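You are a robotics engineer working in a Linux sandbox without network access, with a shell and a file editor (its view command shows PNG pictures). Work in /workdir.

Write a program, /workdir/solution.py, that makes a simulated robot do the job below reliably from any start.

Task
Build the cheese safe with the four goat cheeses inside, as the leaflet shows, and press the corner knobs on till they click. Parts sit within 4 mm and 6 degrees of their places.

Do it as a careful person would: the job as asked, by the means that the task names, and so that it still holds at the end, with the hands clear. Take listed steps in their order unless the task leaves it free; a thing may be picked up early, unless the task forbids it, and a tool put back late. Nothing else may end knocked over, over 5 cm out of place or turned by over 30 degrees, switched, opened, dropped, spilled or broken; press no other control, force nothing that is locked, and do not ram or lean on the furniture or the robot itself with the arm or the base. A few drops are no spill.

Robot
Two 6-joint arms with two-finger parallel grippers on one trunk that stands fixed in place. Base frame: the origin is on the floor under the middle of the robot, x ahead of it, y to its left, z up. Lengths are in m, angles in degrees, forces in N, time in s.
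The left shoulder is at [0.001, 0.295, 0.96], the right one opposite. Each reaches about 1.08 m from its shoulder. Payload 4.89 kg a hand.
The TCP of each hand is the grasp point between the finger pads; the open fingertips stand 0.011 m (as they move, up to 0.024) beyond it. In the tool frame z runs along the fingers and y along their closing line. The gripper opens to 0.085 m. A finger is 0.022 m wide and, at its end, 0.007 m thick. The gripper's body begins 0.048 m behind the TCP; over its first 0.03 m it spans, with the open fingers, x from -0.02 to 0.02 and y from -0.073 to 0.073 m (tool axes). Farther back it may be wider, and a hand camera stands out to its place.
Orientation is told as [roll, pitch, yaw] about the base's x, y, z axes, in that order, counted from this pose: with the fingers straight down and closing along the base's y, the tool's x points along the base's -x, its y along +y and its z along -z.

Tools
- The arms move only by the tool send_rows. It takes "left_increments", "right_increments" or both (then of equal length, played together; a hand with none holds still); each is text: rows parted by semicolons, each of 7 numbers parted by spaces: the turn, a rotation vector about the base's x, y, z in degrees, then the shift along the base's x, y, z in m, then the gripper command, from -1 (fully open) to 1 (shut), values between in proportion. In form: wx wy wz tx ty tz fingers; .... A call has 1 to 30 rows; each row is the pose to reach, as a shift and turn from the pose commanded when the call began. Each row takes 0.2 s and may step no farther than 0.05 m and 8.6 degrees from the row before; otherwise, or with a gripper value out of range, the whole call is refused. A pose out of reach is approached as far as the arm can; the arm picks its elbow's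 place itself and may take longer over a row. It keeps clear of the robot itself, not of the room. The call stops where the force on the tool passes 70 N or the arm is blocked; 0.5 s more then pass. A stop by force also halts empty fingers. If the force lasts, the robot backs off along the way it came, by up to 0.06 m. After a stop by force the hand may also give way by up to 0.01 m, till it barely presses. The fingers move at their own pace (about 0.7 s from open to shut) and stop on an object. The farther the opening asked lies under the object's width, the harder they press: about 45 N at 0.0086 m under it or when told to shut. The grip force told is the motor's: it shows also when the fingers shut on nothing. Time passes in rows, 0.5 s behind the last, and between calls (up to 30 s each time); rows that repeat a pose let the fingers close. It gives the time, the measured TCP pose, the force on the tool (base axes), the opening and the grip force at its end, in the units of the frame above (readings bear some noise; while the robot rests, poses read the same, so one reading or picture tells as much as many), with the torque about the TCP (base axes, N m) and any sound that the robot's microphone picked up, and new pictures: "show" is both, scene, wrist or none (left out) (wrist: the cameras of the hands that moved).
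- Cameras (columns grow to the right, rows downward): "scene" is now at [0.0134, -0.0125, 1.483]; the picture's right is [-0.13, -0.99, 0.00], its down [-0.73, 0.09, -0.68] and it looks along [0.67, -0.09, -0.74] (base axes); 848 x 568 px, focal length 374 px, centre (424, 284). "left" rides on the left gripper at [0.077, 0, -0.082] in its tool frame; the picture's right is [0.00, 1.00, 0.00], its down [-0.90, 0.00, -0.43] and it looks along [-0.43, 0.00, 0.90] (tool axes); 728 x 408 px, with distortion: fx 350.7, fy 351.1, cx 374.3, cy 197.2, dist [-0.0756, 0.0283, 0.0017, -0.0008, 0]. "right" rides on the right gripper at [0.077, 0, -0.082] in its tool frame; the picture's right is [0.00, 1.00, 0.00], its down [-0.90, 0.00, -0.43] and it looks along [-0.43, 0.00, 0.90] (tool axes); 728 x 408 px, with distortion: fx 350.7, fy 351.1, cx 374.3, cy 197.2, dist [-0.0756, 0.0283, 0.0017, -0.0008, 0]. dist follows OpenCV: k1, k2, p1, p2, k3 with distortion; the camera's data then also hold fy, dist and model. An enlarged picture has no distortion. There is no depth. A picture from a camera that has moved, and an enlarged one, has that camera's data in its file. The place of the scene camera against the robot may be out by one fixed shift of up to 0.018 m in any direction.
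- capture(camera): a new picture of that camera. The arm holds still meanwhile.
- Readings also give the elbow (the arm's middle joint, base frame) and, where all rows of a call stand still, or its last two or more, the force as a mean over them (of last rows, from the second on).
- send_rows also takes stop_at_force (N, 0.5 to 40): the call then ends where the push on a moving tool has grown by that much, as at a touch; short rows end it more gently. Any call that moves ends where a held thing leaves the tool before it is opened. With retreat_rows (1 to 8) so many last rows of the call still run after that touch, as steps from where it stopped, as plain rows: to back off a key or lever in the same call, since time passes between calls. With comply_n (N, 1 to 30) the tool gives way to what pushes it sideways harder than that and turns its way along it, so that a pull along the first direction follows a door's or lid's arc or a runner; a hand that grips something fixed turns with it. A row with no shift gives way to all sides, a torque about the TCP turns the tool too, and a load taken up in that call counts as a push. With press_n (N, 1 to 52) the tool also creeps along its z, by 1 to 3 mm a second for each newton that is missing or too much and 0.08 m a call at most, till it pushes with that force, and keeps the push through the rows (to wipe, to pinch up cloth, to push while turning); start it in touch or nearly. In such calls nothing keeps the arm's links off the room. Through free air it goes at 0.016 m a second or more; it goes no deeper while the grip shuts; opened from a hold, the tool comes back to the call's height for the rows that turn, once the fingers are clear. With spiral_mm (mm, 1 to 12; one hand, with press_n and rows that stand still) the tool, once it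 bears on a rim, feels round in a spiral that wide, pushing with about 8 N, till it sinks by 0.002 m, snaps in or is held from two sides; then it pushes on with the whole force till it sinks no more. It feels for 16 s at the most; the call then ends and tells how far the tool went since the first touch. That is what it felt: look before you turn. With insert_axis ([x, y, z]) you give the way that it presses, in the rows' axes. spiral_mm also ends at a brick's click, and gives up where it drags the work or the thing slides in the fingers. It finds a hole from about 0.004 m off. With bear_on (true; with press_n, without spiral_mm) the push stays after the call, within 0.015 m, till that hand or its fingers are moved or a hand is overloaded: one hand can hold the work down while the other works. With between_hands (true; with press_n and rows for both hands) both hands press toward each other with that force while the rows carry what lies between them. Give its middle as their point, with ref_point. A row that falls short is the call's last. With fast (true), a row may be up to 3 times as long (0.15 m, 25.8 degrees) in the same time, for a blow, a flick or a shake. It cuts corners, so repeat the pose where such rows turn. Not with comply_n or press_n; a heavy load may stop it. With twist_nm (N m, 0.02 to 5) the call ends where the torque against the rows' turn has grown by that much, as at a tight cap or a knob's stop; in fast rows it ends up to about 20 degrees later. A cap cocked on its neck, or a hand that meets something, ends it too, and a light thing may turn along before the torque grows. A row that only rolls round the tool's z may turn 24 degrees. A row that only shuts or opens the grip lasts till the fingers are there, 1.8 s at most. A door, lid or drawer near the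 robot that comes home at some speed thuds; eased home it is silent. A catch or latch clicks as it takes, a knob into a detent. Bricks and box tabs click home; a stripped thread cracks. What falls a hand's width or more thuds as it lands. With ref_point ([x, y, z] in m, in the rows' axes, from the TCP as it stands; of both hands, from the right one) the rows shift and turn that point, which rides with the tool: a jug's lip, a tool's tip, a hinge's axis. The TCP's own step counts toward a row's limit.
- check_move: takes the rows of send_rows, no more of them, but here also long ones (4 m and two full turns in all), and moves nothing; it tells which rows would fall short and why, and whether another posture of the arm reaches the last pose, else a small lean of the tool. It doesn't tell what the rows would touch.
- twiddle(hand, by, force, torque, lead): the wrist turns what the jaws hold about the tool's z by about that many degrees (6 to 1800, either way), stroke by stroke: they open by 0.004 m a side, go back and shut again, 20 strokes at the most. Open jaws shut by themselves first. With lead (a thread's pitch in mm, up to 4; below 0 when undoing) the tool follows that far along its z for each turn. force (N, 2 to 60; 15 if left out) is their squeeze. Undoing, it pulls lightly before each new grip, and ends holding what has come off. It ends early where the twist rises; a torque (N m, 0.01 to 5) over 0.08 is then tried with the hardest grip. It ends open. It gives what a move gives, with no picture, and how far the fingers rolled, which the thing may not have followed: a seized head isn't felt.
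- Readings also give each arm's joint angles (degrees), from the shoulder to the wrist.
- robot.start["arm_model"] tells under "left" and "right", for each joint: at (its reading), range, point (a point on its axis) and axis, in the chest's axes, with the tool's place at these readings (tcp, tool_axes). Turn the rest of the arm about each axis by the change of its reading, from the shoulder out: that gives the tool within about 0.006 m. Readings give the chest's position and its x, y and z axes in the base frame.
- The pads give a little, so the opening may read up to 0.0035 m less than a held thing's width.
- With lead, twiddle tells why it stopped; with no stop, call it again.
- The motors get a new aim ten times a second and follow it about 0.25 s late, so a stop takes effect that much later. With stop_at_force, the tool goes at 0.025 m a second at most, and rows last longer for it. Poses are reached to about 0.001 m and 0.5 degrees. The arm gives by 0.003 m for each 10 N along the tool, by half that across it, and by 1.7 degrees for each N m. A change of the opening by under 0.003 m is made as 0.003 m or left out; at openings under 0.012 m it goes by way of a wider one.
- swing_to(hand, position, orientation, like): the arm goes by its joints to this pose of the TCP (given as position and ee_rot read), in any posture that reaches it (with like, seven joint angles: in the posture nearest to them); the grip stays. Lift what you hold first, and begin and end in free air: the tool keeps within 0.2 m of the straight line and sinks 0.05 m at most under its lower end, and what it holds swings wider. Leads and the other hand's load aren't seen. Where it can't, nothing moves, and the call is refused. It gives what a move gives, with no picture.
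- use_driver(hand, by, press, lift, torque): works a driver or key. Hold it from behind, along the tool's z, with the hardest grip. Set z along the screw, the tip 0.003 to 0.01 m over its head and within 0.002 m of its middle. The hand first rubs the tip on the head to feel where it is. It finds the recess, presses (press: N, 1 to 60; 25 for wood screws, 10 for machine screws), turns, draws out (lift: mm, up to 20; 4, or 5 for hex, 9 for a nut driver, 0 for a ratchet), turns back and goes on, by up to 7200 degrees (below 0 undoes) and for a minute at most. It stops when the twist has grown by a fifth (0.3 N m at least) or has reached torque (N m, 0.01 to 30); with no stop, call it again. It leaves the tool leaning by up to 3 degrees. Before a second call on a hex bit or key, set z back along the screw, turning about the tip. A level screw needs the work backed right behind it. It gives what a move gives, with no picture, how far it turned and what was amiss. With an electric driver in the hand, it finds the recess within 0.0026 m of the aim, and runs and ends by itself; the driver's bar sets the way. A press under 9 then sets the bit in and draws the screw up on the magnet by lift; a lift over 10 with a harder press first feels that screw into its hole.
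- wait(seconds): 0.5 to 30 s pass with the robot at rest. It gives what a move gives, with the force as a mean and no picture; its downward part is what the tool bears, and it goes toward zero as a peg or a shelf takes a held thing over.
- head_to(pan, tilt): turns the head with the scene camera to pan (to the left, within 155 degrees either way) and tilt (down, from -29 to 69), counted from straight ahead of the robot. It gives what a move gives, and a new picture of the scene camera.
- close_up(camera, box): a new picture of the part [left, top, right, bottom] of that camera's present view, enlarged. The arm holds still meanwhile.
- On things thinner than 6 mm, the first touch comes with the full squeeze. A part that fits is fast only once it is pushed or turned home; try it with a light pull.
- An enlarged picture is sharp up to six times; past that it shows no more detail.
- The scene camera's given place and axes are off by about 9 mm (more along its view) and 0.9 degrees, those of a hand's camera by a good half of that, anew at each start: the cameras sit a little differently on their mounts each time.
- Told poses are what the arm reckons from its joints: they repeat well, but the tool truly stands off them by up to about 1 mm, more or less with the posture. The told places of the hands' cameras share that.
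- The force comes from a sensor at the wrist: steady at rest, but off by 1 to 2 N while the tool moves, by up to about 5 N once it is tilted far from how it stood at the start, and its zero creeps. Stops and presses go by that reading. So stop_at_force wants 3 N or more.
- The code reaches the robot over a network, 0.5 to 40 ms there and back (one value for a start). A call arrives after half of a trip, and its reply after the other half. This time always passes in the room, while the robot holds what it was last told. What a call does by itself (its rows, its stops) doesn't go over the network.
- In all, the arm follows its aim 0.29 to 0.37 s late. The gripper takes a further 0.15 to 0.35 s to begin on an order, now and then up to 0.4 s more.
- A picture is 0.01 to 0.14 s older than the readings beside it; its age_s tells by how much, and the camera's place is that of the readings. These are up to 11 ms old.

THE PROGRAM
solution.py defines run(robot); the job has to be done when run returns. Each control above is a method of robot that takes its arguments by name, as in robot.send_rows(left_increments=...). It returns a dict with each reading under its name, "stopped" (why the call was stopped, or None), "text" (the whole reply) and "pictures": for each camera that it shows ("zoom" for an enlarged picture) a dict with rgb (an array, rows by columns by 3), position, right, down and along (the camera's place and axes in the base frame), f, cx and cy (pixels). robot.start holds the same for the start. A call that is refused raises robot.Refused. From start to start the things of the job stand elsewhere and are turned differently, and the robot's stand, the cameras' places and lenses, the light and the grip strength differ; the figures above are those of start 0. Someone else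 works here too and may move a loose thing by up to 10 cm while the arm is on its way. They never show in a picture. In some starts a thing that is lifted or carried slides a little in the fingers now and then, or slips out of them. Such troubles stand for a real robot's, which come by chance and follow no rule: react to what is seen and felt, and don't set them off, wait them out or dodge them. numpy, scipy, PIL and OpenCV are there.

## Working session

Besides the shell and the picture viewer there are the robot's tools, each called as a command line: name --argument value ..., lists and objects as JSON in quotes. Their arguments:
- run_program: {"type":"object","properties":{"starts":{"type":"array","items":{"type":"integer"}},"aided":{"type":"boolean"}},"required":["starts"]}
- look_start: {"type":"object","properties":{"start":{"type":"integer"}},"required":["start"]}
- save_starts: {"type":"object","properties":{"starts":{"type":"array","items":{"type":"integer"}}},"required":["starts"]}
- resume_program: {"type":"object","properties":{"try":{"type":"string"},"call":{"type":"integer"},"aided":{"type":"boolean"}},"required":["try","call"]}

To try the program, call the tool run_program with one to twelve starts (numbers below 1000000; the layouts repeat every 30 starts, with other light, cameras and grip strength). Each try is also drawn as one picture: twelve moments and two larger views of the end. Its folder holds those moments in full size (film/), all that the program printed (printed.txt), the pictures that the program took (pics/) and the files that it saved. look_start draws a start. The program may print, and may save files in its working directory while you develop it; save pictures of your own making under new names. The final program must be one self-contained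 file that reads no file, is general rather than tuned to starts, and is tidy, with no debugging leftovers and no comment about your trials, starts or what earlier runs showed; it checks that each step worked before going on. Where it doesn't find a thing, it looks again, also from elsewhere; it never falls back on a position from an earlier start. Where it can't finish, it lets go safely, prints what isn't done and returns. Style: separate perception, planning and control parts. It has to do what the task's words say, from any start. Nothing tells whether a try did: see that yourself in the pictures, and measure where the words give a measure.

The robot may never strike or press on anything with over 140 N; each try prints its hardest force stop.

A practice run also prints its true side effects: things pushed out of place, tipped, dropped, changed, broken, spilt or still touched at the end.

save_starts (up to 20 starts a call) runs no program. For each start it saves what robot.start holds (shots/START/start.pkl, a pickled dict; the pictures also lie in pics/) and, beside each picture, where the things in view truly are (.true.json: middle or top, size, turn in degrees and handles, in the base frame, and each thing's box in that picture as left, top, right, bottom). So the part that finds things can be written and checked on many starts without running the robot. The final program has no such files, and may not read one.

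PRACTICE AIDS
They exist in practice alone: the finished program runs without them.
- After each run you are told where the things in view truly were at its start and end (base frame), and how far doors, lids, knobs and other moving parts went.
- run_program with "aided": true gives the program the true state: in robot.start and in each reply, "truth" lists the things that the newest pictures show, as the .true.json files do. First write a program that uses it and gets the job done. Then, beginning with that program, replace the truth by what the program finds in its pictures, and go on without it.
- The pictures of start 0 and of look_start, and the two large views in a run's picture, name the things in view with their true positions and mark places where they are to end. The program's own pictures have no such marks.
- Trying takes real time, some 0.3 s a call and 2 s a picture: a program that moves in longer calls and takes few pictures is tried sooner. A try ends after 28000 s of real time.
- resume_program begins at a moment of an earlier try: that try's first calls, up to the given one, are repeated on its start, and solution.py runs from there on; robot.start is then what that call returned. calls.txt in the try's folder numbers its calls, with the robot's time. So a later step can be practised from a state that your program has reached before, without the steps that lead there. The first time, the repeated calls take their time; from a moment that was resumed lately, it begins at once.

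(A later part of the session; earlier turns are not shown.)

```bash
cd /workdir; sed -n 1010,1480p solution.py
```

```text
def grey_span(views, pose, reach, sides):
    """Where along the pose's y the grey board ends on each side, and the lesser step in tone there."""
    grid = Area(pose, sides, (-reach, reach), 0.004).grid()
    masks = [view.sample(view.uncovered, grid) for view in views]
    layers = [view.sample(view.tones[..., 1], grid) for view in views]
    seen = sum(masks) > 0.5
    yellow = sum(layer * mask for layer, mask in zip(layers, masks)) / (sum(masks) + 1e-6)
    profile = np.array([np.percentile(row[shown], 15) if shown.sum() > 10 else np.nan
                        for row, shown in zip(yellow, seen)])
    rise = ndimage.uniform_filter1d(np.nan_to_num(profile[4:] - profile[:-4]), 3)
    across = apply(inverse(pose), grid[2:-2, 0])[:, 1]
    low, high = np.argmax(-rise * (across < -0.06)), np.argmax(rise * (across > 0.06))
    return (across[low], across[high]), min(-rise[low], rise[high])


def find_board(views, middle):
    """The grey board, whose edges run along the axes of a pose on it.

    Its x runs along its length, and its front, at -y, is the long side toward the robot.
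    """
    poses = [middle @ turn(angle * Z) for angle in (0, 90, 180, 270)]
    spans = [(*grey_span(views, pose, 0.32, (-0.3, 0.3)), pose) for pose in poses if pose[:2, 1] @ pose[:2, 3] > 0]
    (front, back), _, pose = max(spans, key=lambda span: span[1])
    ends = grey_span(views, pose @ turn(-90 * Z), 0.65, (-back, -front))[0]
    return Area(pose, ends, (front, back))


class Palette:
    """The tones in which each sort of thing shows, learnt from views of known scenery.

    Scenery is a list of (sort, shape, pose); what lies outside it is of the sort None.
    """

    LOW, PITCH, BINS = (2.4, -0.7, -1.3), (0.1, 0.04, 0.04), (34, 55, 50)

    def __init__(self, views, scenery):
        counts = collections.defaultdict(lambda: np.zeros(self.BINS, np.float32))
        for view in views:
            cells = self.cells(view)
            for sort, mask in self.masks(view, scenery)[0].items():
                inside = cv2.erode(mask, np.ones((3, 3))) * view.uncovered > 0
                np.add.at(counts[sort].reshape(-1), cells[inside], 1)
        self.chances = {sort: ndimage.gaussian_filter(count, (2, 1, 1)).ravel() / max(count.sum(), 1)
                        for sort, count in counts.items()}

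    def cells(self, view):
        indices = np.moveaxis((view.tones - self.LOW) / self.PITCH, -1, 0).astype(int)
        return np.ravel_multi_index(indices, self.BINS, mode="clip")

    @staticmethod
    def masks(view, scenery):
        """Where the view shows each sort of thing, and how far ahead."""
        things, depths = view.render([body for _, *body in scenery])
        sorts = [sort for sort, *_ in scenery] + [None]
        return {sort: np.array([other == sort for other in sorts], np.uint8)[things] for sort in set(sorts)}, depths

    def evidence(self, kind, view, scenery):
        """For each pixel, from -1 to 1, how much better a part of this kind explains it than the scenery does."""
        cells, (masks, depths) = self.cells(view), self.masks(view, scenery)
        expected = np.max([self.chances[sort][cells] * cv2.dilate(mask, np.ones((5, 5)))
                           for sort, mask in masks.items() if sort in self.chances], axis=0)
        odds = (self.chances[kind][cells] + 1e-5) / (expected + 1e-5)
        return np.tanh(np.log(odds) / 2) * view.uncovered, depths * view.uncovered.clip(1e-6)


class Volume:
    """For each cell of the room over an area, how much the views speak for a stray part of a kind there."""

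    def __init__(self, kind, views, scenery, palette, area, heights):
        self.kind, self.pitch = kind, area.pitch
        self.origin = area.pose @ shift((area.xs[0], area.ys[0], heights[0]))
        layers = np.arange(*heights, area.pitch)
        total = np.zeros((len(layers), *area.grid().shape[:2]), np.float32)
        count = np.ones_like(total)
        for view in views:
            maps = np.float32(np.dstack(palette.evidence(kind, view, scenery)).clip(max=9))
            for index, height in enumerate(layers):
                grid = area.grid(height)
                evidence, depth = np.moveaxis(view.sample(maps, grid), -1, 0)
                shown = (grid - view.pose[:3, 3]) @ view.pose[:3, 2] < depth * (depth > 0.01)
                total[index] += shown * np.where(evidence < 0, 1.5 * evidence, evidence)
                count[index] += shown
        self.cells = (total / count).T

    def scores(self, cells, rotations, middles):
        """The mean of the cells that the part fills in each pose, given in the volume's own frame."""
        points = rotations.as_matrix() @ (self.kind.shape.core - self.kind.shape.centre).T + middles[..., None]
        indices = np.moveaxis(points / self.pitch + 0.5, 1, 0).astype(int)
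        inside = ((indices >= 0) & (indices < np.reshape(cells.shape, (3, 1, 1)))).all(axis=0)
        return np.where(inside, cells.ravel()[np.ravel_multi_index(indices, cells.shape, mode="clip")], -1).mean(axis=1)

    def guesses(self, count):
        """Up to count rough poses in which the part fills the best cells, each at another place, the best first."""
        shape, generator = self.kind.shape, np.random.default_rng(0)
        sharp = ndimage.gaussian_filter(self.cells, 0.6)
        blurred = ndimage.gaussian_filter(ndimage.maximum_filter(sharp, 3), 1)
        seeds = np.argwhere(sharp > max(0.12, 0.4 * sharp.max())) * self.pitch
        if not len(seeds):
            return []
        rotations = Rotation.random(60000, generator)
        middles = (generator.choice(seeds, len(rotations))
                   - rotations.apply(generator.choice(shape.core, len(rotations)) - shape.centre))
        best = np.argsort(-self.scores(blurred, rotations, middles))[:400]
        rotations, middles = rotations[best], middles[best]
        for cells, stride in ((blurred, 0.008), (blurred, 0.004), (sharp, 0.003), (sharp, 0.0015)):
            scores = self.scores(cells, rotations, middles)
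            for _ in range(50):
                nudges = generator.normal(0, stride, (2, *middles.shape))
                nudges *= generator.random(nudges.shape) < 0.5
                turned, moved = rotations * Rotation.from_rotvec(nudges[0] / shape.radius), middles + nudges[1]
                new = self.scores(cells, turned, moved)
                better = new > scores
                rotations[better], middles[better], scores[better] = turned[better], moved[better], new[better]
        chosen = []
        for index in np.argsort(-scores):
            if scores[index] > 0.08 and all(np.linalg.norm(middles[index] - middles[other]) > 0.02 for other in chosen):
                chosen.append(index)
        return [self.origin @ frame(rotations[index].as_matrix(), middles[index]) @ shift(-shape.centre)
                for index in chosen[:count]]


def settled(kind, pose, earlier):
    """Of the poses in which a part lies alike, that nearest to an earlier one.

    A round part gets its y level, and is quite upright if it is nearly so. A cheese may lie on either face.
    """
    if kind.symmetry:
        alike = [pose @ turn(angle * Z) for angle in range(0, 360, kind.symmetry)]
        return min(alike, key=lambda option: turn_between(option, earlier))
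    if kind is CHEESE and tilt_of(pose) > 90:
        pose = pose @ about(kind.shape.centre, 180 * X)
    tilt = tilt_of(pose) * (tilt_of(pose) * kind.shape.radius > 0.17)
    heading = np.degrees(np.arctan2(pose[1, 2], pose[0, 2])) * (tilt > 0)
    return shift(kind.shape.middle(pose)) @ turn(heading * Z) @ turn(tilt * Y) @ shift(-kind.shape.centre)


def measure_freely(kind, guess, views, others, doubt):
    """The fit of a part that may lie any way up, about that far from the guess."""
    swing = np.degrees(doubt / kind.shape.radius)
    reaches = [reach for reach in (0.008, 0.005, 0.003, 0.0015, 0.001) if reach <= 2 * doubt]
    return fit_shape(kind.shape, guess, views, (doubt, doubt, doubt, swing, swing, swing if kind.symmetry else 0),
                     others, axes=guess @ shift(kind.shape.centre), reaches=reaches)


def landed(kind, pose, supports):
    """The pose raised or lowered a little, so that the part rests on one of the bodies."""
    poses = [raised(pose, height) for height in np.arange(-0.024, 0.04, 0.002)]
    return next((pose for pose in poses if not overlaps(kind, pose, supports, 0.001)), pose)


def measure_stray(kind, guess, views, others, ground, origin):
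    """Fits a fallen part in each way that it may be turned.

    Of equal fits, that wins which is more upright, or has its foot nearer the origin that it fell from.
    The way that a post's grooves face is told by how much of its outline shows as edges.
    """

    def merit(fit):
        habit = -0.2 * distance(fit.pose, origin) if kind.stand else 0.03 * fit.pose[2, 2]
        sunk = overlaps(kind, fit.pose, [ground, *others], 0.004)
        return fit.quality + habit - 0.2 * sunk + 0.1 * (kind is FRONT and label_evidence(fit.pose, views, others))

    upright = shift(kind.shape.middle(guess)) @ turn(yaw_of(guess) * Z) @ shift(-kind.shape.centre)
    starts = [guess, landed(kind, upright, [ground, *others])]
    best = max((measure_freely(kind, start, views, others, 0.004) for start in starts), key=merit)
    for _ in range(3):
        starts = [*(about(kind.shape.centre, flip) for flip in kind.flips), *map(shift, kind.echoes)]
        rival = max((measure_freely(kind, best.pose @ start, views, others, 0.003) for start in starts),
                    key=merit, default=best)
        if merit(rival) <= merit(best):
            break
        best = rival
    if kind is not POST:
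        return best
    facings = [measure_freely(kind, best.pose @ turn(angle * Z), views, others, 0.001) for angle in (0, 90, 180, 270)]
    return max(facings, key=lambda fit: fit.evidence + 20 * (turn_between(fit.pose, guess) < 45))


@dataclass(eq=False)
class Part:
    kind: Kind
    pose: np.ndarray
    views: tuple = ()  # once it has fallen: the views that show how it lies

    @property
    def middle(self):
        return self.kind.shape.middle(self.pose)


@functools.lru_cache(maxsize=None)
def skeleton(posts, roofed):
    """The floor with the posts in the given slots, and perhaps the roof: what the safe is measured by."""
    pieces = [POST.shape.moved(POST.slots[slot]) for slot in posts]
    return sum(pieces + [ROOF.shape.moved(ROOF.slots[0])] * roofed, FLOOR.shape)


class World:
    """What is known of the table: the board, the safe so far, and the parts that are still loose."""

    BOARD_THICKNESS = 0.012
    STRAY = 0.12  # how far around its last place a thing is looked for
    BACKDROP = Shape([Solid([(x, y, z) for x in (-0.6, 0.6)
                             for y, z in ((0, 0), (0.05, 0.28), (0.3, 0.28), (0.3, 0))])])

    def __init__(self, board):
        self.set_board(board)
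        self.built = []     # (kind, slot) of each part in the safe
        self.proud = set()  # the slots whose knobs may not be pressed home
        self.loose = []
        self.stands = []    # a Part for each stand, of the kind that it is for
        self.helper = []    # the bodies of the other arm while it holds a part
        self.palette = None
        self.last_seen = board.pose  # the pose of the part that was lost last

    def set_board(self, board):
        """Takes the table as endless."""
        table, slab = block(1.5, 1.5, -0.1, -self.BOARD_THICKNESS), box(board.xs, board.ys, (-0.1, 0))
        self.board, self.floor, self.ground = board, board.pose.copy(), (Shape([table, slab]), board.pose)

    @property
    def leaflet(self):
        """The body that the leaflet stands in: all behind the board, or behind a part that has fallen there."""
        backs = [apply(inverse(self.board.pose) @ part.pose, part.kind.body.corners)[:, 1].max() + 0.01
                 for part in self.loose if part.views]
        return self.BACKDROP, self.board.pose @ shift(max([self.board.ys[1], *backs]) * Y)

    def free_slots(self, kind):
        return [slot for slot in range(len(kind.slots)) if (kind, slot) not in self.built]

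    def loose_parts(self, kind):
        return [part for part in self.loose if part.kind is kind]

    def missing(self, kind):
        return len(self.free_slots(kind)) - len(self.loose_parts(kind))

    def lose(self, part, under=None):
        """Counts a part as missing, since it was at its place or fell from under a pose."""
        self.loose = [other for other in self.loose if other is not part]
        self.last_seen = part.pose if under is None else at_height(under, self.board.pose)

    def unknown(self):
        """The room over the board in which a missing part may stand, as a list of bodies."""
        heights = [kind.height for kind in LEAFLET_STEPS if self.missing(kind)]
        room = self.board.widened(0.1, 0)
        return [(Shape([box(room.xs, room.ys, (0, max(heights)))]), room.pose)] if heights else []

    def skeleton(self):
        return skeleton(tuple(sorted(slot for kind, slot in self.built if kind is POST)), (ROOF, 0) in self.built)

    def contents(self):
        """The bodies in the safe that don't belong to its skeleton."""
        return [(kind.body, self.floor @ kind.slots[slot]) for kind, slot in self.built
                if kind not in (POST, ROOF)]

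    def around(self, without=None):
        """The bodies around the safe, save for one part and the stand that it is in."""
        stands = [stand for stand in self.stands if without is None or not self.stands_in(without, stand)]
        return ([(part.kind.body, part.pose) for part in self.loose if part is not without]
                + [(stand.kind.stand, stand.pose) for stand in stands])

    @staticmethod
    def stands_in(part, stand):
        return part.kind is stand.kind and distance(part.pose, stand.pose) < 0.02 and tilt_of(part.pose) < 10

    def bodies(self, without=None):
        """All bodies on the board, save for a loose part or a (kind, slot) in the safe."""
        built = [(kind.body, self.floor @ kind.slots[slot]) for kind, slot in self.built if (kind, slot) != without]
        return [(FLOOR.body, self.floor), *built, *self.around(without if isinstance(without, Part) else None)]

    def scenery(self):
        """All that the cameras are known to show, as (sort, shape, pose)."""
        board, table = self.board, self.board.widened(0.13, 0.012)
        parts = [Part(FLOOR, self.floor), *self.loose,
                 *(Part(kind, self.floor @ kind.slots[slot]) for kind, slot in self.built)]
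        return [("board", Shape([box(board.xs, board.ys, (-self.BOARD_THICKNESS, 0))]), board.pose),
                ("table", Shape([box(table.xs, table.ys, (-0.03, -self.BOARD_THICKNESS))]), board.pose),
                *(("stand", stand.kind.stand, stand.pose) for stand in self.stands),
                *(("gauze", part.kind.gauze, part.pose) for part in parts if part.kind.gauze),
                *((part.kind, part.kind.shape, part.pose) for part in parts)]

    def align(self, views):
        sights = [(self.skeleton(), self.floor, [*self.contents(), *self.around()]),
                  *((part.kind.shape, part.pose, self.bodies(part)) for part in self.loose)]
        for view in views:
            align(view, sights)

    def find(self, kind, count, views, area, witnesses, without=None):
        others = [(shape, pose) for shape, pose in self.bodies(without) if shape is not kind.stand]
        return find(kind, count, views, area, others, witnesses)

    def search(self, kind, views):
        """Adds the parts of a kind that are still missing and stand on the board."""
        for fit in self.find(kind, self.missing(kind), views, self.board.widened(0.1, 0.05), 2):
            self.loose.append(Part(kind, fit.pose))
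            if kind.stand:
                self.stands.append(Part(kind, fit.pose))

    def suspects(self, kind, views):
        """Where a missing part may lie by these views, the likeliest first."""
        area = self.board.widened(0.16, 0.07, pitch=0.004)
        if kind not in self.palette.chances:
            return [Part(kind, fit.pose) for fit in self.find(kind, 1, views, area, 1)]
        volume = Volume(kind, views, self.scenery(), self.palette, area, (-0.014, 0.22))
        fits = [measure_stray(kind, guess, views[-6:], self.bodies(), self.ground, self.last_seen)
                for guess in volume.guesses(3)]
        fits.sort(key=lambda fit: -fit.quality)
        return [Part(kind, fit.pose) for fit in fits if fit.quality > 0.45 and self.has_room(kind, fit.pose)]

    def has_room(self, kind, pose, without=None):
        """Whether a part at this pose is neither sunk in something nor the double of a known one."""
        bodies = self.bodies(without)
        doubles = (shape is kind.body and np.linalg.norm(shape.middle(other) - shape.middle(pose)) < 0.01
                   for shape, other in bodies)
        return not any(doubles) and not overlaps(kind, pose, [self.ground, *bodies], 0.006)

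    def notice_knocks(self, kind, views):
        """Follows the parts that a falling one has pushed askew in their stands; of its kind, they may be gone."""
        for part in [part for part in self.loose if part.kind.stand and not part.views]:
            others = self.bodies(part)
            fit = measure_freely(part.kind, part.pose, views, others, 0.003)
            if fit.quality < 0.7:
                askew = (part.pose @ turn(4 * axis) for axis in circle(1, 0, sides=8))
                fit = max([fit, *(measure_freely(part.kind, pose, views, others, 0.003) for pose in askew)],
                          key=lambda fit: fit.quality)
            if fit.witnesses(150) >= 2 and fit.quality > 0.75 and 2 < tilt_of(fit.pose) < 10:
                part.pose = fit.pose
            elif part.kind is kind and fit.length > 1000 and fit.quality < 0.45:
                self.loose.remove(part)

    def measure_fallen(self, part, views, origin):
        """Fits a fallen part in these views and its earlier ones; returns how many of these bear it out."""
        kind, others = part.kind, [*self.bodies(part), *self.helper]
        part.views = (*(view for view in part.views if view not in views), *views)[-4:]
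        rough = measure_stray(kind, part.pose, part.views, others, self.ground, origin)
        fit = measure_freely(kind, rough.pose, views, others, 0.001)
        part.pose = settled(kind, fit.pose, part.pose)
        return fit.witnesses(40) if fit.convincing and self.has_room(kind, part.pose, part) else 0

    def find_near(self, part, views):
        area = Area(part.pose, (-self.STRAY, self.STRAY), (-self.STRAY, self.STRAY))
        return self.find(part.kind, 1, views, area, 1, part)

    def measure_loose(self, part, view):
        """Fits a loose part anew and tells whether it is there. If it isn't, it counts as missing."""
        found = self.measure_fallen(part, [view], part.pose) if part.views else self.measure_standing(part, view)
        if not found:
            self.lose(part)
        return found

    def measure_standing(self, part, view):
        """Fits a part that stands, also round about in case it was moved, and tells whether it is there.

        One view doesn't tell which way a post faces, so a post is taken only as it was known to stand.
        """
        if part.kind is POST:
            fit = measure(POST, part.pose, [view], self.bodies(part), 0.002)
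        else:
            fit = measure_surely(part.kind, part.pose, [view], self.bodies(part))
            if fit.quality < max(0.8, part.kind.clear):
                fit = max([fit, *self.find_near(part, [view])], key=lambda fit: fit.quality)
        turned_round = part.kind is FRONT and turn_between(part.pose, fit.pose) > 60
        if not fit.convincing or fit.quality < part.kind.clear or turned_round:
            return False
        part.pose = fit.pose
        return True

    def notice_moves(self, views, without):
        """Follows those other loose parts that the views show elsewhere now; tells whether there were any."""
        moved = False
        for part in self.loose:
            if part is without or part.kind.stand or part.views:
                continue
            fit = measure(part.kind, part.pose, views, self.bodies(part), 0.002)
            if fit.length > 4000 * part.kind.shape.radius and fit.quality < 0.45:
                found = self.find_near(part, views)
                if found and found[0].quality > 0.75:
                    part.pose, moved = found[0].pose, True
        return moved

    def read_label(self, views):
        """Turns the loose front panel the way that its label shows; tells whether the views show that."""
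        for part in self.loose_parts(FRONT):
            poses = part.pose, part.pose @ turn(180 * Z)
            evidence = [label_evidence(pose, views, self.bodies(part)) for pose in poses]
            part.pose = poses[np.argmax(evidence)]
            return max(evidence) > 0.05
        return False

    def take_stock(self, kind, floor, views):
        """Checks the slots of a kind against the views. A part that is off its place counts as loose."""
        spread = (0.003, 0.003, 0.0015, 0.5, 0.5, 2 * bool(kind.symmetry))
        for slot, seat in enumerate(kind.slots):
            filled = (kind, slot) in self.built
            if not filled and not self.missing(kind):
                continue
            fit = fit_shape(kind.shape, floor @ seat, views, spread, self.bodies((kind, slot)),
                            reaches=(0.006, 0.003, 0.0015, 0.001))
            if fit.length < 3000 * kind.shape.radius or 0.4 < fit.quality < 0.7:
                continue
            rotation, vector = difference(floor @ seat, fit.pose)
            if kind is KNOB and (vector[2] > 0.002 or not filled) and fit.convincing:
                self.proud.add(slot)
                vector[2] = 0
            self.built = [entry for entry in self.built if entry != (kind, slot)]
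            if fit.convincing and np.linalg.norm(vector) < 0.003 and np.linalg.norm(rotation) < 4:
                self.built.append((kind, slot))
            elif fit.convincing:
                self.loose.append(Part(kind, levelled(fit.pose)))
            elif filled:
                self.last_seen = floor @ seat

    def measure_safe(self, views, taken_up=None, held=()):
        """Fits the safe, also round about in case it was moved.

        The pose's slight tilt is the wrist's, and holds for these views alone.
        """

        def fitted(guess, doubt, reaches):
            moved = guess @ inverse(self.floor)
            others = [*((shape, moved @ pose) for shape, pose in self.contents()),
                      *self.around(taken_up), *held]
            return fit_shape(self.skeleton(), guess, views, (doubt, doubt, 0.0007, 0.25, 0.25, 250 * doubt), others,
                             reaches=reaches)

        fit = fitted(self.floor, 0.002, (0.004, 0.002, 0.001))
        if fit.quality < 0.7:
            kind, level = (FLOOR, 0) if self.free_slots(ROOF) else (ROOF, WALL_TOP)
            area = Area(self.floor @ shift(level * Z), (-self.STRAY, self.STRAY), (-self.STRAY, self.STRAY))
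            for _, pose in spot(kind, views, area, 5):
                quarter = 90 * (yaw_of(inverse(self.floor) @ pose) > 45)
                found = fitted(pose @ shift(-level * Z) @ turn(-quarter * Z), 0.006, (0.012, 0.006, 0.003, 0.001))
                if found.length > 300 and found.quality > max(fit.quality + 0.1, 0.7):
                    fit = found
        if fit.convincing:
            self.floor = levelled(fit.pose)
            self.floor[2, 3] = self.board.pose[2, 3]
        return fit


def measure_held(kind, grip, tool, views, others):
    """Fits the part in the hand, which may have slid along the pads or turned between them."""
    guess = tool @ inverse(grip)
    upward = guess[:3, 2]
    closing = unit(np.cross(upward, np.cross(tool[:3, 1], upward)))
    pads = frame(np.column_stack([np.cross(closing, upward), closing, upward]),
                 apply(tool, (fingertip(kind.hold.width) - kind.hold.depth) * Z))
    twist = 0.5 if kind.symmetry else 0

    def fitted(along, down, swing):
        slid = pads @ shift((along, 0, -down)) @ turn(swing * Y) @ inverse(pads)
        return fit_shape(kind.shape, slid @ guess, views, (0.0008, 0.0005, 0.0008, 0.25, 0.6, twist), others,
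                         axes=slid @ pads, reaches=(0.003, 0.0015, 0.001, 0.0006))

    def merit(fit):
        """A part slides down or swings more readily than it slides sideways."""
        sideways = apply(inverse(pads) @ fit.pose @ inverse(guess), pads[:3, 3])[0]
        return fit.quality - min(40 * abs(sideways), 0.12)

    firm = fitted(0, 0, 0)
    if firm.quality > (0.93 if kind.gauze else 0.87):
        return firm
    near = [*itertools.product((0,), (0, 0.004, 0.008, 0.012), (-6, -3, 0, 3, 6)),
            *itertools.product((-0.013, -0.008, -0.004, 0.004, 0.008, 0.013), (0, 0.005), (0,))]
    slipped = max(itertools.starmap(fitted, near), key=merit)
    if slipped.quality < 0.6 and kind.stand:
        far = itertools.product((-0.005, 0, 0.005), np.arange(0, 0.025, 0.006), range(-28, 29, 4))
        slipped = max([slipped, *(fit for fit in itertools.starmap(fitted, far) if fit.quality > 0.72)], key=merit)
    return slipped if merit(slipped) > merit(firm) + 0.06 else firm
```

```bash
cd /workdir; sed -n 1480,1900p solution.py
```

```text
# ======================================================================================
# Planning
# ======================================================================================

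ROW_SHIFT, ROW_TURN = 0.045, 8.2
HOVER = 0.012


def backed_off(tool, length):
    return tool @ shift(-length * Z)


def stand_off(kind):
    """How far behind its grasp the hand stops to look at a part."""
    return kind.height - kind.hold.height + kind.hold.depth + 0.035


def approach(kind, grip, slant):
    """The tool's poses on its way to a grip: where it looks at the part, comes round it, and closes on it."""
    entry = backed_off(grip, 0.016) @ slant
    return backed_off(entry, stand_off(kind) - 0.016), entry, grip @ slant


def lean_of(tool):
    return tilt_of(tool @ DOWN)


def entry_height(kind):
    """How far above its place a part is brought through the open air."""
    return HOVER + (PIN_TOP - FLOOR_TOP if kind in (PANEL, FRONT) else kind.travel)


def leaning(spin, lean):
    """The tool turned about the upright, with its fingers leaning away from the camera's side."""
    return turn(spin * Z) @ turn(-lean * Y) @ DOWN


@functools.lru_cache(maxsize=None)
def grips(kind):
    """The tool's poses in the part's frame, by spin and lean, and the leans."""
    hold = kind.hold
    leans = np.arange(hold.leans[0], hold.leans[1] + 1, 5)
    drops = hold.depth * np.cos(np.radians(leans)) + FINGER_HALF_WIDTH * np.abs(np.sin(np.radians(leans)))
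    heights = np.maximum(hold.height, hold.lowest + drops)
    return np.array([[backed_off(raised(leaning(spin, lean), height), fingertip(hold.width) - hold.depth)
                      for lean, height in zip(leans, heights)]
                     for spin in np.arange(0, 360, hold.step)]), leans


def blind_grips(kind):
    """For each grip, whether the part hides the safe: the roof does, unless the hand leans far or faces a corner."""
    spins = np.arange(0, 360, kind.hold.step)
    return np.outer(np.abs(spins % 90 - 45) > 15, grips(kind)[1] > -45) & (kind is ROOF)


@functools.lru_cache(maxsize=None)
def ball(radius):
    return Shape([turned_solid((0.45 * radius, -radius), (1.08 * radius, -0.4 * radius),
                               (1.08 * radius, 0.4 * radius), (0.45 * radius, radius), sides=8)])


class Kinematics:
    """The arm's joints for poses of the tool, in the posture that it starts in."""

    # The links from the hand to the shoulder: by how many balls each is taken, and their radius.
    LINKS = ((3, 0.05), (3, 0.05), (3, 0.05), (6, 0.055), (3, 0.08), (5, 0.1))
    RADII = np.repeat([radius for _, radius in LINKS], [count for count, _ in LINKS])

    def __init__(self, start, side):
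        model = start["arm_model"][side]
        points = np.array(model["point"]) + start["chest position"]
        sideways = np.array(model["axis"][1])
        tcp = np.array(model["tcp"]) + start["chest position"]
        forward = np.array(model["tool_axes"][2])
        self.shoulder = np.array([*points[0, :2], points[1, 2]])
        self.upper_offset, self.offset = (points[[1, 5]] - self.shoulder) @ sideways
        self.upper, self.lower = np.linalg.norm(np.cross(points[[3, 4]] - points[[1, 3]], sideways), axis=1)
        self.tool = (tcp - points[5]) @ forward
        self.wrist = np.linalg.norm(tcp - self.tool * forward - points[5])
        self.pitch_range = np.array(model["range"][4]) + (5, -5)
        self.roll_limit = model["range"][6][1] - 5

    def solve(self, tools):
        """For each pose: the reach to spare, the tool's spin with its turns counted, and points in the arm."""
        axes = tools[..., :3, :3]
        centre = tools[..., :3, 3] - self.tool * axes[..., 2]
        x, y, _ = np.moveaxis(centre - self.shoulder, -1, 0)
        heading = np.arctan2(y, x) - np.arcsin(np.clip(self.offset / np.hypot(x, y), -1, 1))
        sideways = np.stack([-np.sin(heading), np.cos(heading), 0 * heading], axis=-1)
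        ahead = unit(np.cross(axes[..., 2], sideways))
        bend = centre - self.wrist * ahead
        wrist = bend - self.offset * sideways
        reach, outward = np.linalg.norm(wrist - self.shoulder, axis=-1), unit(wrist - self.shoulder)
        along = np.minimum((self.upper ** 2 - self.lower ** 2 + reach ** 2) / (2 * reach), self.upper)[..., None]
        elbow = self.shoulder + along * outward + np.sqrt(self.upper ** 2 - along ** 2) * np.cross(outward, sideways)
        forearm = wrist - elbow
        pitch = 90 + np.degrees(np.arctan2(dot(ahead, np.cross(forearm, sideways)), dot(ahead, forearm)))
        roll = np.degrees(np.arctan2(dot(axes[..., 1], ahead), -dot(axes[..., 0], ahead)))
        inward = np.sign(self.offset) * dot(axes[..., 2], sideways)
        free = ((self.pitch_range[0] < pitch) & (pitch < self.pitch_range[1]) & (np.abs(roll) < self.roll_limit)
                & (-0.78 < inward) & (inward < 0.92))
        from_trunk = np.min([reach - 0.25, np.hypot(x, y) - 0.22, np.hypot(bend[..., 0], bend[..., 1]) - 0.18], axis=0)
        spare = np.minimum(self.upper + self.lower - reach, from_trunk)
        joints = [centre + 0.07 * axes[..., 2], centre, bend, wrist, elbow,
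                  *(point + self.upper_offset * sideways for point in (elbow, self.shoulder))]
        links = [a + (b - a) * step / count
                 for a, b, (count, _) in zip(joints, joints[1:], self.LINKS) for step in range(count)]
        return np.where(free, spare, -1), np.degrees(heading) - roll, np.stack(links, axis=-2)

    def bodies(self, tool, opening):
        """The hand and the arm, for the other arm to keep clear of."""
        links = zip(self.solve(tool)[2][1:], self.RADII[1:])
        return [(hand(opening), tool), *((ball(radius), shift(link)) for link, radius in links)]

    def coordinates(self, tool):
        """Position, lean (a level rotation vector) and spin; straight lines in these suit the wrist."""
        upward = -tool[:3, 2]
        lean = unit(np.cross(Z, upward)) * angle_between(Z, upward)
        spin = yaw_of(turn(-lean) @ tool @ DOWN)
        spin += 360 * np.round((self.solve(tool)[1] - spin) / 360)
        return np.array([*tool[:3, 3], *lean[:2], spin])

    @staticmethod
    def poses(coordinates):
        poses = np.tile(np.eye(4), (len(coordinates), 1, 1))
        poses[:, :3, :3] = (Rotation.from_rotvec(coordinates[:, 3:] * (1, 1, 0), degrees=True)
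                            * Rotation.from_rotvec(coordinates[:, 3:] * Z, degrees=True)).as_matrix()
        poses[:, :3, 3] = coordinates[:, :3]
        return poses @ DOWN


class Obstacles:
    """Bodies to keep clear of, with their faces in the base frame."""

    def __init__(self, bodies):
        self.solids = []
        for shape, pose in bodies:
            for solid in shape.solids:
                normals = solid.planes[:, :3] @ pose[:3, :3].T
                corners = apply(pose, solid.corners)
                self.solids.append((normals, solid.planes[:, 3] - normals @ pose[:3, 3],
                                    corners.min(axis=0), corners.max(axis=0)))

    def gaps(self, points, far):
        """How far each point is from the nearest body, up to far."""
        flat = points.reshape(-1, 3)
        gaps = np.full(len(flat), far)
        columns = flat.T.copy()
        for normals, offsets, low, high in self.solids:
            near = np.flatnonzero(columns[2] < high[2] + far)
            for axis in (0, 1):
                values = columns[axis, near]
                near = near[(values > low[axis] - far) & (values < high[axis] + far)]
            gaps[near] = np.minimum(gaps[near], (flat[near] @ normals.T + offsets).max(axis=1))
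        return gaps.reshape(points.shape[:-1])


@dataclass
class Job:
    """One part to be put into one slot or, where it has none, to be set upright."""

    part: Part
    grip: np.ndarray  # the tool in the part's frame
    slot: int = None
    seat: np.ndarray = field(default_factory=lambda: np.eye(4))  # how the part is to end, in the floor's frame
    slant: np.ndarray = field(default_factory=lambda: np.eye(4))  # how the tool is off the grip until it closes
    shown: list = field(default_factory=list)  # the poses in which the other hand has held the part out

    @property
    def kind(self):
        return self.part.kind

    @property
    def opening(self):
        return self.kind.catch.opening if self.slot is None else self.kind.hold.opening

    def approach(self):
        return approach(self.kind, self.part.pose @ self.grip, self.slant)

    def skin(self):
        """Points on the shut hand and the part in it, in the tool's frame."""
        return np.vstack([hand(self.kind.hold.width).skin, apply(inverse(self.grip), self.kind.body.skin)])

    def hover(self, floor):
        """The tool's pose from which the camera sees both the part and its place."""
        above = raised(floor @ self.seat @ self.grip, entry_height(self.kind))
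        return shift(-self.kind.aside * unit(above[:3, 0] * (X + Y))) @ above


@dataclass
class Route:
    line: np.ndarray  # its corners, in the coordinates of Kinematics
    rows: list        # the tool's poses
    cost: float


class Planner:
    """Chooses grasps, viewpoints and routes that the arm reaches without touching anything."""

    SPARE_REACH = 0.006
    IMPOSSIBLE = 1e4

    def __init__(self, kinematics, world):
        self.kinematics = kinematics
        self.world = world
        self.misses = []  # the tool's poses in which the fingers failed to take a part

    def obstacles(self, held=None, extra=()):
        """What stands in the way of the empty hand, or of the hand with that part."""
        world = self.world
        others = [(stand.kind.stand, stand.pose) for stand in world.stands] if held else world.helper
        return Obstacles([world.ground, world.leaflet, *world.bodies(held), *others, *extra])

    def lift(self, part, pose):
        """How far the part has to be raised from a pose to get clear of all around it."""
        rises = np.arange(0, 0.2, 0.002)
        points = apply(pose, part.kind.body.skin) + (rises[:, None, None] - 0.004) * Z
        return rises[np.argmax(self.obstacles(part).gaps(points, 0.01).min(axis=1) > 0.0075)]

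    def lowest(self, job, tool):
        """The pose straight below this one down to which the arm stays clear, whatever the fingers may meet."""
        tools = np.array([raised(tool, -drop) for drop in np.arange(0, 0.5, 0.005)])
        return tools[np.argmin(self.clearance(tools, -0.1 * Z[None], self.obstacles(job.part)) > 0.01)]

    def clearance(self, tools, skin, obstacles, far=0.025, least_spare=SPARE_REACH):
        """The least gap of the skin (points in the tool's frame) and the arm; -1 where out of reach."""
        spare, _, links = self.kinematics.solve(tools)
        reached = spare > least_spare
        radii = self.kinematics.RADII
        gaps = np.full(spare.shape, -1.0)
        gaps[reached] = np.minimum(obstacles.gaps(apply_each(tools[reached], skin), far).min(axis=-1),
                                   (obstacles.gaps(links[reached], far + radii.max()) - radii).min(axis=-1))
        return gaps

    def strain(self, stages, most_lean=65):
        """How bad it is for the arm to reach each tool's pose, in all of its stages."""
        spare = np.min([self.kinematics.solve(stage)[0] for stage in stages], axis=0)
        possible = (spare > self.SPARE_REACH) & (lean_of(stages[0]) < most_lean)
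        return np.where(possible, 1500 * np.maximum(0.03 - spare, 0), self.IMPOSSIBLE)

    def distrust(self, tools):
        """How much each pose is like one in which a grasp has failed."""
        return sum(150 * (np.abs((tools - miss)[..., :3, :] * (1, 1, 1, 30)).max(axis=(-2, -1)) < 0.3)
                   for miss in self.misses)

    def add_crowding(self, costs, tools, skin, obstacles, wanted, least=0.002):
        """Raises the costs of those poses that leave less room than is wanted."""
        possible = costs < self.IMPOSSIBLE
        gaps = self.clearance(tools[possible], skin, obstacles, wanted)
        costs[possible] += np.where(gaps >= least, 2000 * (wanted - gaps), self.IMPOSSIBLE)

    def grip_costs(self, kind, pose, rise, obstacles):
        """How bad each grip is for a part that stands at the pose and is lifted or lowered by rise."""
        tools = pose @ grips(kind)[0]
        stages = [tools, *(backed_off(tools, length) for length in (0.008, 0.025, stand_off(kind))),
                  raised(tools, rise)]
        costs = self.strain(stages) + self.distrust(tools) + 60 * blind_grips(kind)
        for stage, wanted in zip(stages, (0.002, 0.008, 0.008, 0.016)):
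            self.add_crowding(costs, stage, hand(kind.hold.opening).skin, obstacles, wanted)
        return costs, self.kinematics.solve(tools)[1]

    def jobs(self, parts, here):
        """Ways to put one of these parts, all of one kind, into a free slot, the best first.

        Parts are shared out so that the last slot can still be filled when the others are.
        """
        world, kind = self.world, parts[0].kind
        (tools, leans), slots = grips(kind), world.free_slots(kind)
        picks = [self.grip_costs(kind, part.pose, self.lift(part, part.pose), self.obstacles()) for part in parts]
        filled = self.obstacles(parts[0], [(kind.body, world.floor @ kind.slots[slot]) for slot in slots])
        places = [self.grip_costs(kind, world.floor @ kind.slots[slot], entry_height(kind), filled) for slot in slots]
        turns = np.arange(0, 360, kind.symmetry or kind.hold.step)
        spin_now = self.kinematics.solve(here)[1]
        totals = np.empty((len(parts), len(slots), len(turns), *tools.shape[:2]))
        for i, j, k in np.ndindex(totals.shape[:3]):
            pick_cost, pick_spin = picks[i]
            place_cost, place_spin = (np.roll(values, -round(turns[k] / kind.hold.step), axis=0)
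                                      for values in places[j])
            totals[i, j, k] = (pick_cost + place_cost + np.abs(leans) + 0.3 * np.abs(place_spin - pick_spin)
                               + 0.05 * np.abs(pick_spin - spin_now))
        shared = np.full(totals.shape[:2], 500.0)
        shared[linear_sum_assignment(np.minimum(totals.min(axis=(2, 3, 4)), self.IMPOSSIBLE))] = 0
        shared += 600 * np.array([[distance(part.pose, world.floor)] for part in parts])
        totals += shared[:, :, None, None, None]
        offered = set()
        for flat in np.argsort(totals, axis=None)[:np.sum(totals < self.IMPOSSIBLE)]:
            i, j, k, spin, lean = np.unravel_index(flat, totals.shape)
            manner = i, spin * kind.hold.step // 60
            if manner not in offered:
                offered.add(manner)
                yield totals.flat[flat], Job(parts[i], tools[spin, lean], slots[j],
                                             kind.slots[slots[j]] @ turn(turns[k] * Z))

    def choose(self, parts, here):
        """The best job for one of these parts, counting the way to its slot, or None."""
        options = []
        for count, (cost, job) in enumerate(self.jobs(parts, here) if parts else ()):
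            if count >= 20 or len(options) >= 3 or any(total < cost + 60 for total, _ in options):
                break
            lifted = raised(job.part.pose @ job.grip, self.lift(job.part, job.part.pose))
            route = self.carry_route(job, lifted, job.hover(self.world.floor))
            if route:
                options.append((cost + 2 * route.cost, job))
        return min(options, key=lambda option: option[0])[1] if options else None

    def carry_route(self, job, start, goal, extra=()):
        return self.route(start, goal, job.skin(), self.obstacles(job.part, extra), job)

    def knob_press(self, slot):
        """The pose in which the shut fingers stand on the knob in this slot, or None."""
        seat = self.world.floor @ KNOB.slots[slot]
        tools = seat @ grips(KNOB)[0]
        tools[..., :3, 3] = apply(seat, KNOB.height * Z) - fingertip(0.0) * tools[..., :3, 2]
        costs = self.strain([tools, raised(tools, 2 * HOVER)]) + lean_of(tools)
        return tools[np.unravel_index(costs.argmin(), costs.shape)] if costs.min() < self.IMPOSSIBLE else None

    def viewpoint(self, target, heading, lean, obstacles, height):
        """A pose over the target with the camera on it, at about that heading, lean and height; or None."""
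        swings, tilts, heights = np.array(list(itertools.product(
            np.arange(-180, 180, 15), np.arange(-20, 41, 10), height - np.array((0, 0.03, 0.06))))).T
        tools = np.array([leaning(heading + swing, tilt) for swing, tilt in zip(swings, tilts)])
        cameras, sights = tools[:, :3, :3] @ CAMERA_PLACE, tools[:, :3, :3] @ turn(-17 * Y)[:3, 2]
        tools[:, :3, 3] = target - cameras + sights * ((heights + cameras[:, 2]) / sights[:, 2])[:, None]
        gaps = self.clearance(tools, hand(FULL_OPENING).skin, obstacles)
        usable = (gaps > 0.02) & (self.kinematics.solve(tools)[0] > 0.015)
        costs = 0.3 * np.abs(swings) + np.abs(tilts - lean) - 300 * heights + self.IMPOSSIBLE * ~usable
        return tools[np.argmin(costs)] if usable.any() else None

    @staticmethod
    def detours(start, goal, count):
        """Lines of six corners from start to goal: straight, over the top, and round about."""
        upward, way = np.eye(6)[2], goal - start
        lines = [[start] * 3 + [goal] * 3]
        for top in max(start[2], goal[2]) + np.arange(0, 0.25, 0.02):
            above = start + (top - start[2]) * upward, goal + (top - goal[2]) * upward
            for share in (0, 0.2, 0.4, 0.6):
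                climb = above[0] + share * (above[1] - above[0])
                lines.append([start, climb + (start[2] - top) * upward, climb, above[1], goal, goal])
        generator = np.random.default_rng(0)
        rises = generator.uniform(0, 0.16, (count, 2, 1)) * generator.integers(0, 2, (count, 2, 1))
        vias = start + np.sort(generator.uniform(-0.3, 1.3, (count, 2))).clip(0, 1)[..., None] * way
        vias[..., :2] += generator.normal(0, 0.05, (count, 1, 2)) + generator.normal(0, 0.025, (count, 2, 2))
        vias[..., 2] += 0.18 * generator.uniform(0, 1, (count, 1)) ** 2
        vias[::2, 0, 2] = start[2] + rises[::2, 0, 0]
        ends = np.array([start, goal]) + rises * upward
        return np.array(lines + [[start, first, *via, last, goal] for (first, last), via in zip(ends, vias)])

    def efforts(self, lines, job):
        """The rows that each line takes. They count more where a job's part is high up, or near the table's edge."""
        legs = np.diff(lines, axis=1)
        rows = np.ceil(np.maximum(np.linalg.norm(legs[..., :3], axis=2) / ROW_SHIFT,
                                  np.linalg.norm(legs[..., 3:], axis=2) / ROW_TURN) - 0.01)
        rows += 0.7 * (rows > 0)
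        if job:
            board, poses = self.world.board, self.kinematics.poses(lines.reshape(-1, 6)) @ inverse(job.grip)
            _, across, height = apply(inverse(board.pose), poses[:, :3, 3]).reshape(len(lines), -1, 3).T
            nearness = 1 - (across - board.ys[0]) / (0.1 + 0.4 * job.kind.height)
            risks = (15 * height + (5 + 100 * job.kind.height) * nearness.clip(0)).T
            rows *= 1 + (risks[:, 1:] + risks[:, :-1]) / 2
        return rows.sum(axis=1)

    def route(self, start, goal, skin, obstacles, job=None):
        """A quick way from start to goal with room to spare, or None."""
        kinematics = self.kinematics
        ends = kinematics.coordinates(start), kinematics.coordinates(goal)
        least_spare = min(self.SPARE_REACH, *(kinematics.solve(tool)[0] - 0.001 for tool in (start, goal)))
        end_gaps = self.clearance(np.array([start, goal]), skin, obstacles, least_spare=least_spare)

        def room(samples):
            gaps = self.clearance(kinematics.poses(samples), skin, obstacles, least_spare=least_spare)
            unavoidable = np.minimum(*(gap + 0.25 * np.linalg.norm(samples[:, :3] - end[:3], axis=1)
                                       for gap, end in zip(end_gaps, ends)))
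            return np.min(gaps[gaps < unavoidable - 0.001], initial=0.025)

        def improved(best, lines):
            for effort, line in sorted(zip(self.efforts(lines, job), lines), key=lambda pair: pair[0]):
                if best and effort > best.cost:
                    break
                rows = to_rows(line)
                steps = np.arange(0.25, len(rows) - 0.99, 0.25)
                samples = np.column_stack([np.interp(steps, np.arange(len(rows)), column) for column in rows.T])
                for stride in (7, 1):
                    least = room(samples[stride // 2::stride])
                    cost = effort + 1000 * (0.025 - least) + 8000 * max(0.015 - least, 0)
                    if least < 0.005 or best and cost > best.cost:
                        break
                else:
                    best = Route(line, list(kinematics.poses(rows[1:])), cost)
            return best

        best = improved(None, self.detours(*ends, 200)) or improved(None, self.detours(*ends, 1000))
        generator = np.random.default_rng(0)
        for _ in range(6 if best and job else 0):
            best = improved(best, variations(best.line, generator))
        return best


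def variations(line, generator, count=40):
    """Lines like this one, with some of the inner corners moved a little or toward a neighbour."""
    lines = np.tile(line, (count, 1, 1))
    lines[:, 1:-1, :3] += generator.normal(0, 0.015, (count, 4, 3)) * generator.integers(0, 2, (count, 4, 1))
    for other in lines:
        corner = generator.integers(1, 5)
        other[corner] += min(generator.uniform(0, 2), 1) * (other[corner + generator.choice((-1, 1))] - other[corner])
    return lines


def to_rows(line):
    """Cuts a line of corners into rows; the arm waits a row at each sharp corner so as not to cut it."""
    rows, previous = [line[0]], np.zeros(3)
    for start, end in zip(line, line[1:]):
        step = end - start
        size = max(np.linalg.norm(step[:3]) / ROW_SHIFT, np.linalg.norm(step[3:]) / ROW_TURN)
        if size < 0.01:
            continue
        if previous.any() and angle_between(previous, step[:3]) > 35:
            rows.append(start)
        rows += list(np.linspace(start, end, int(np.ceil(size)) + 1)[1:])
        previous = step[:3]
    return np.array(rows + [line[-1]] * (len(rows) == 1))
```

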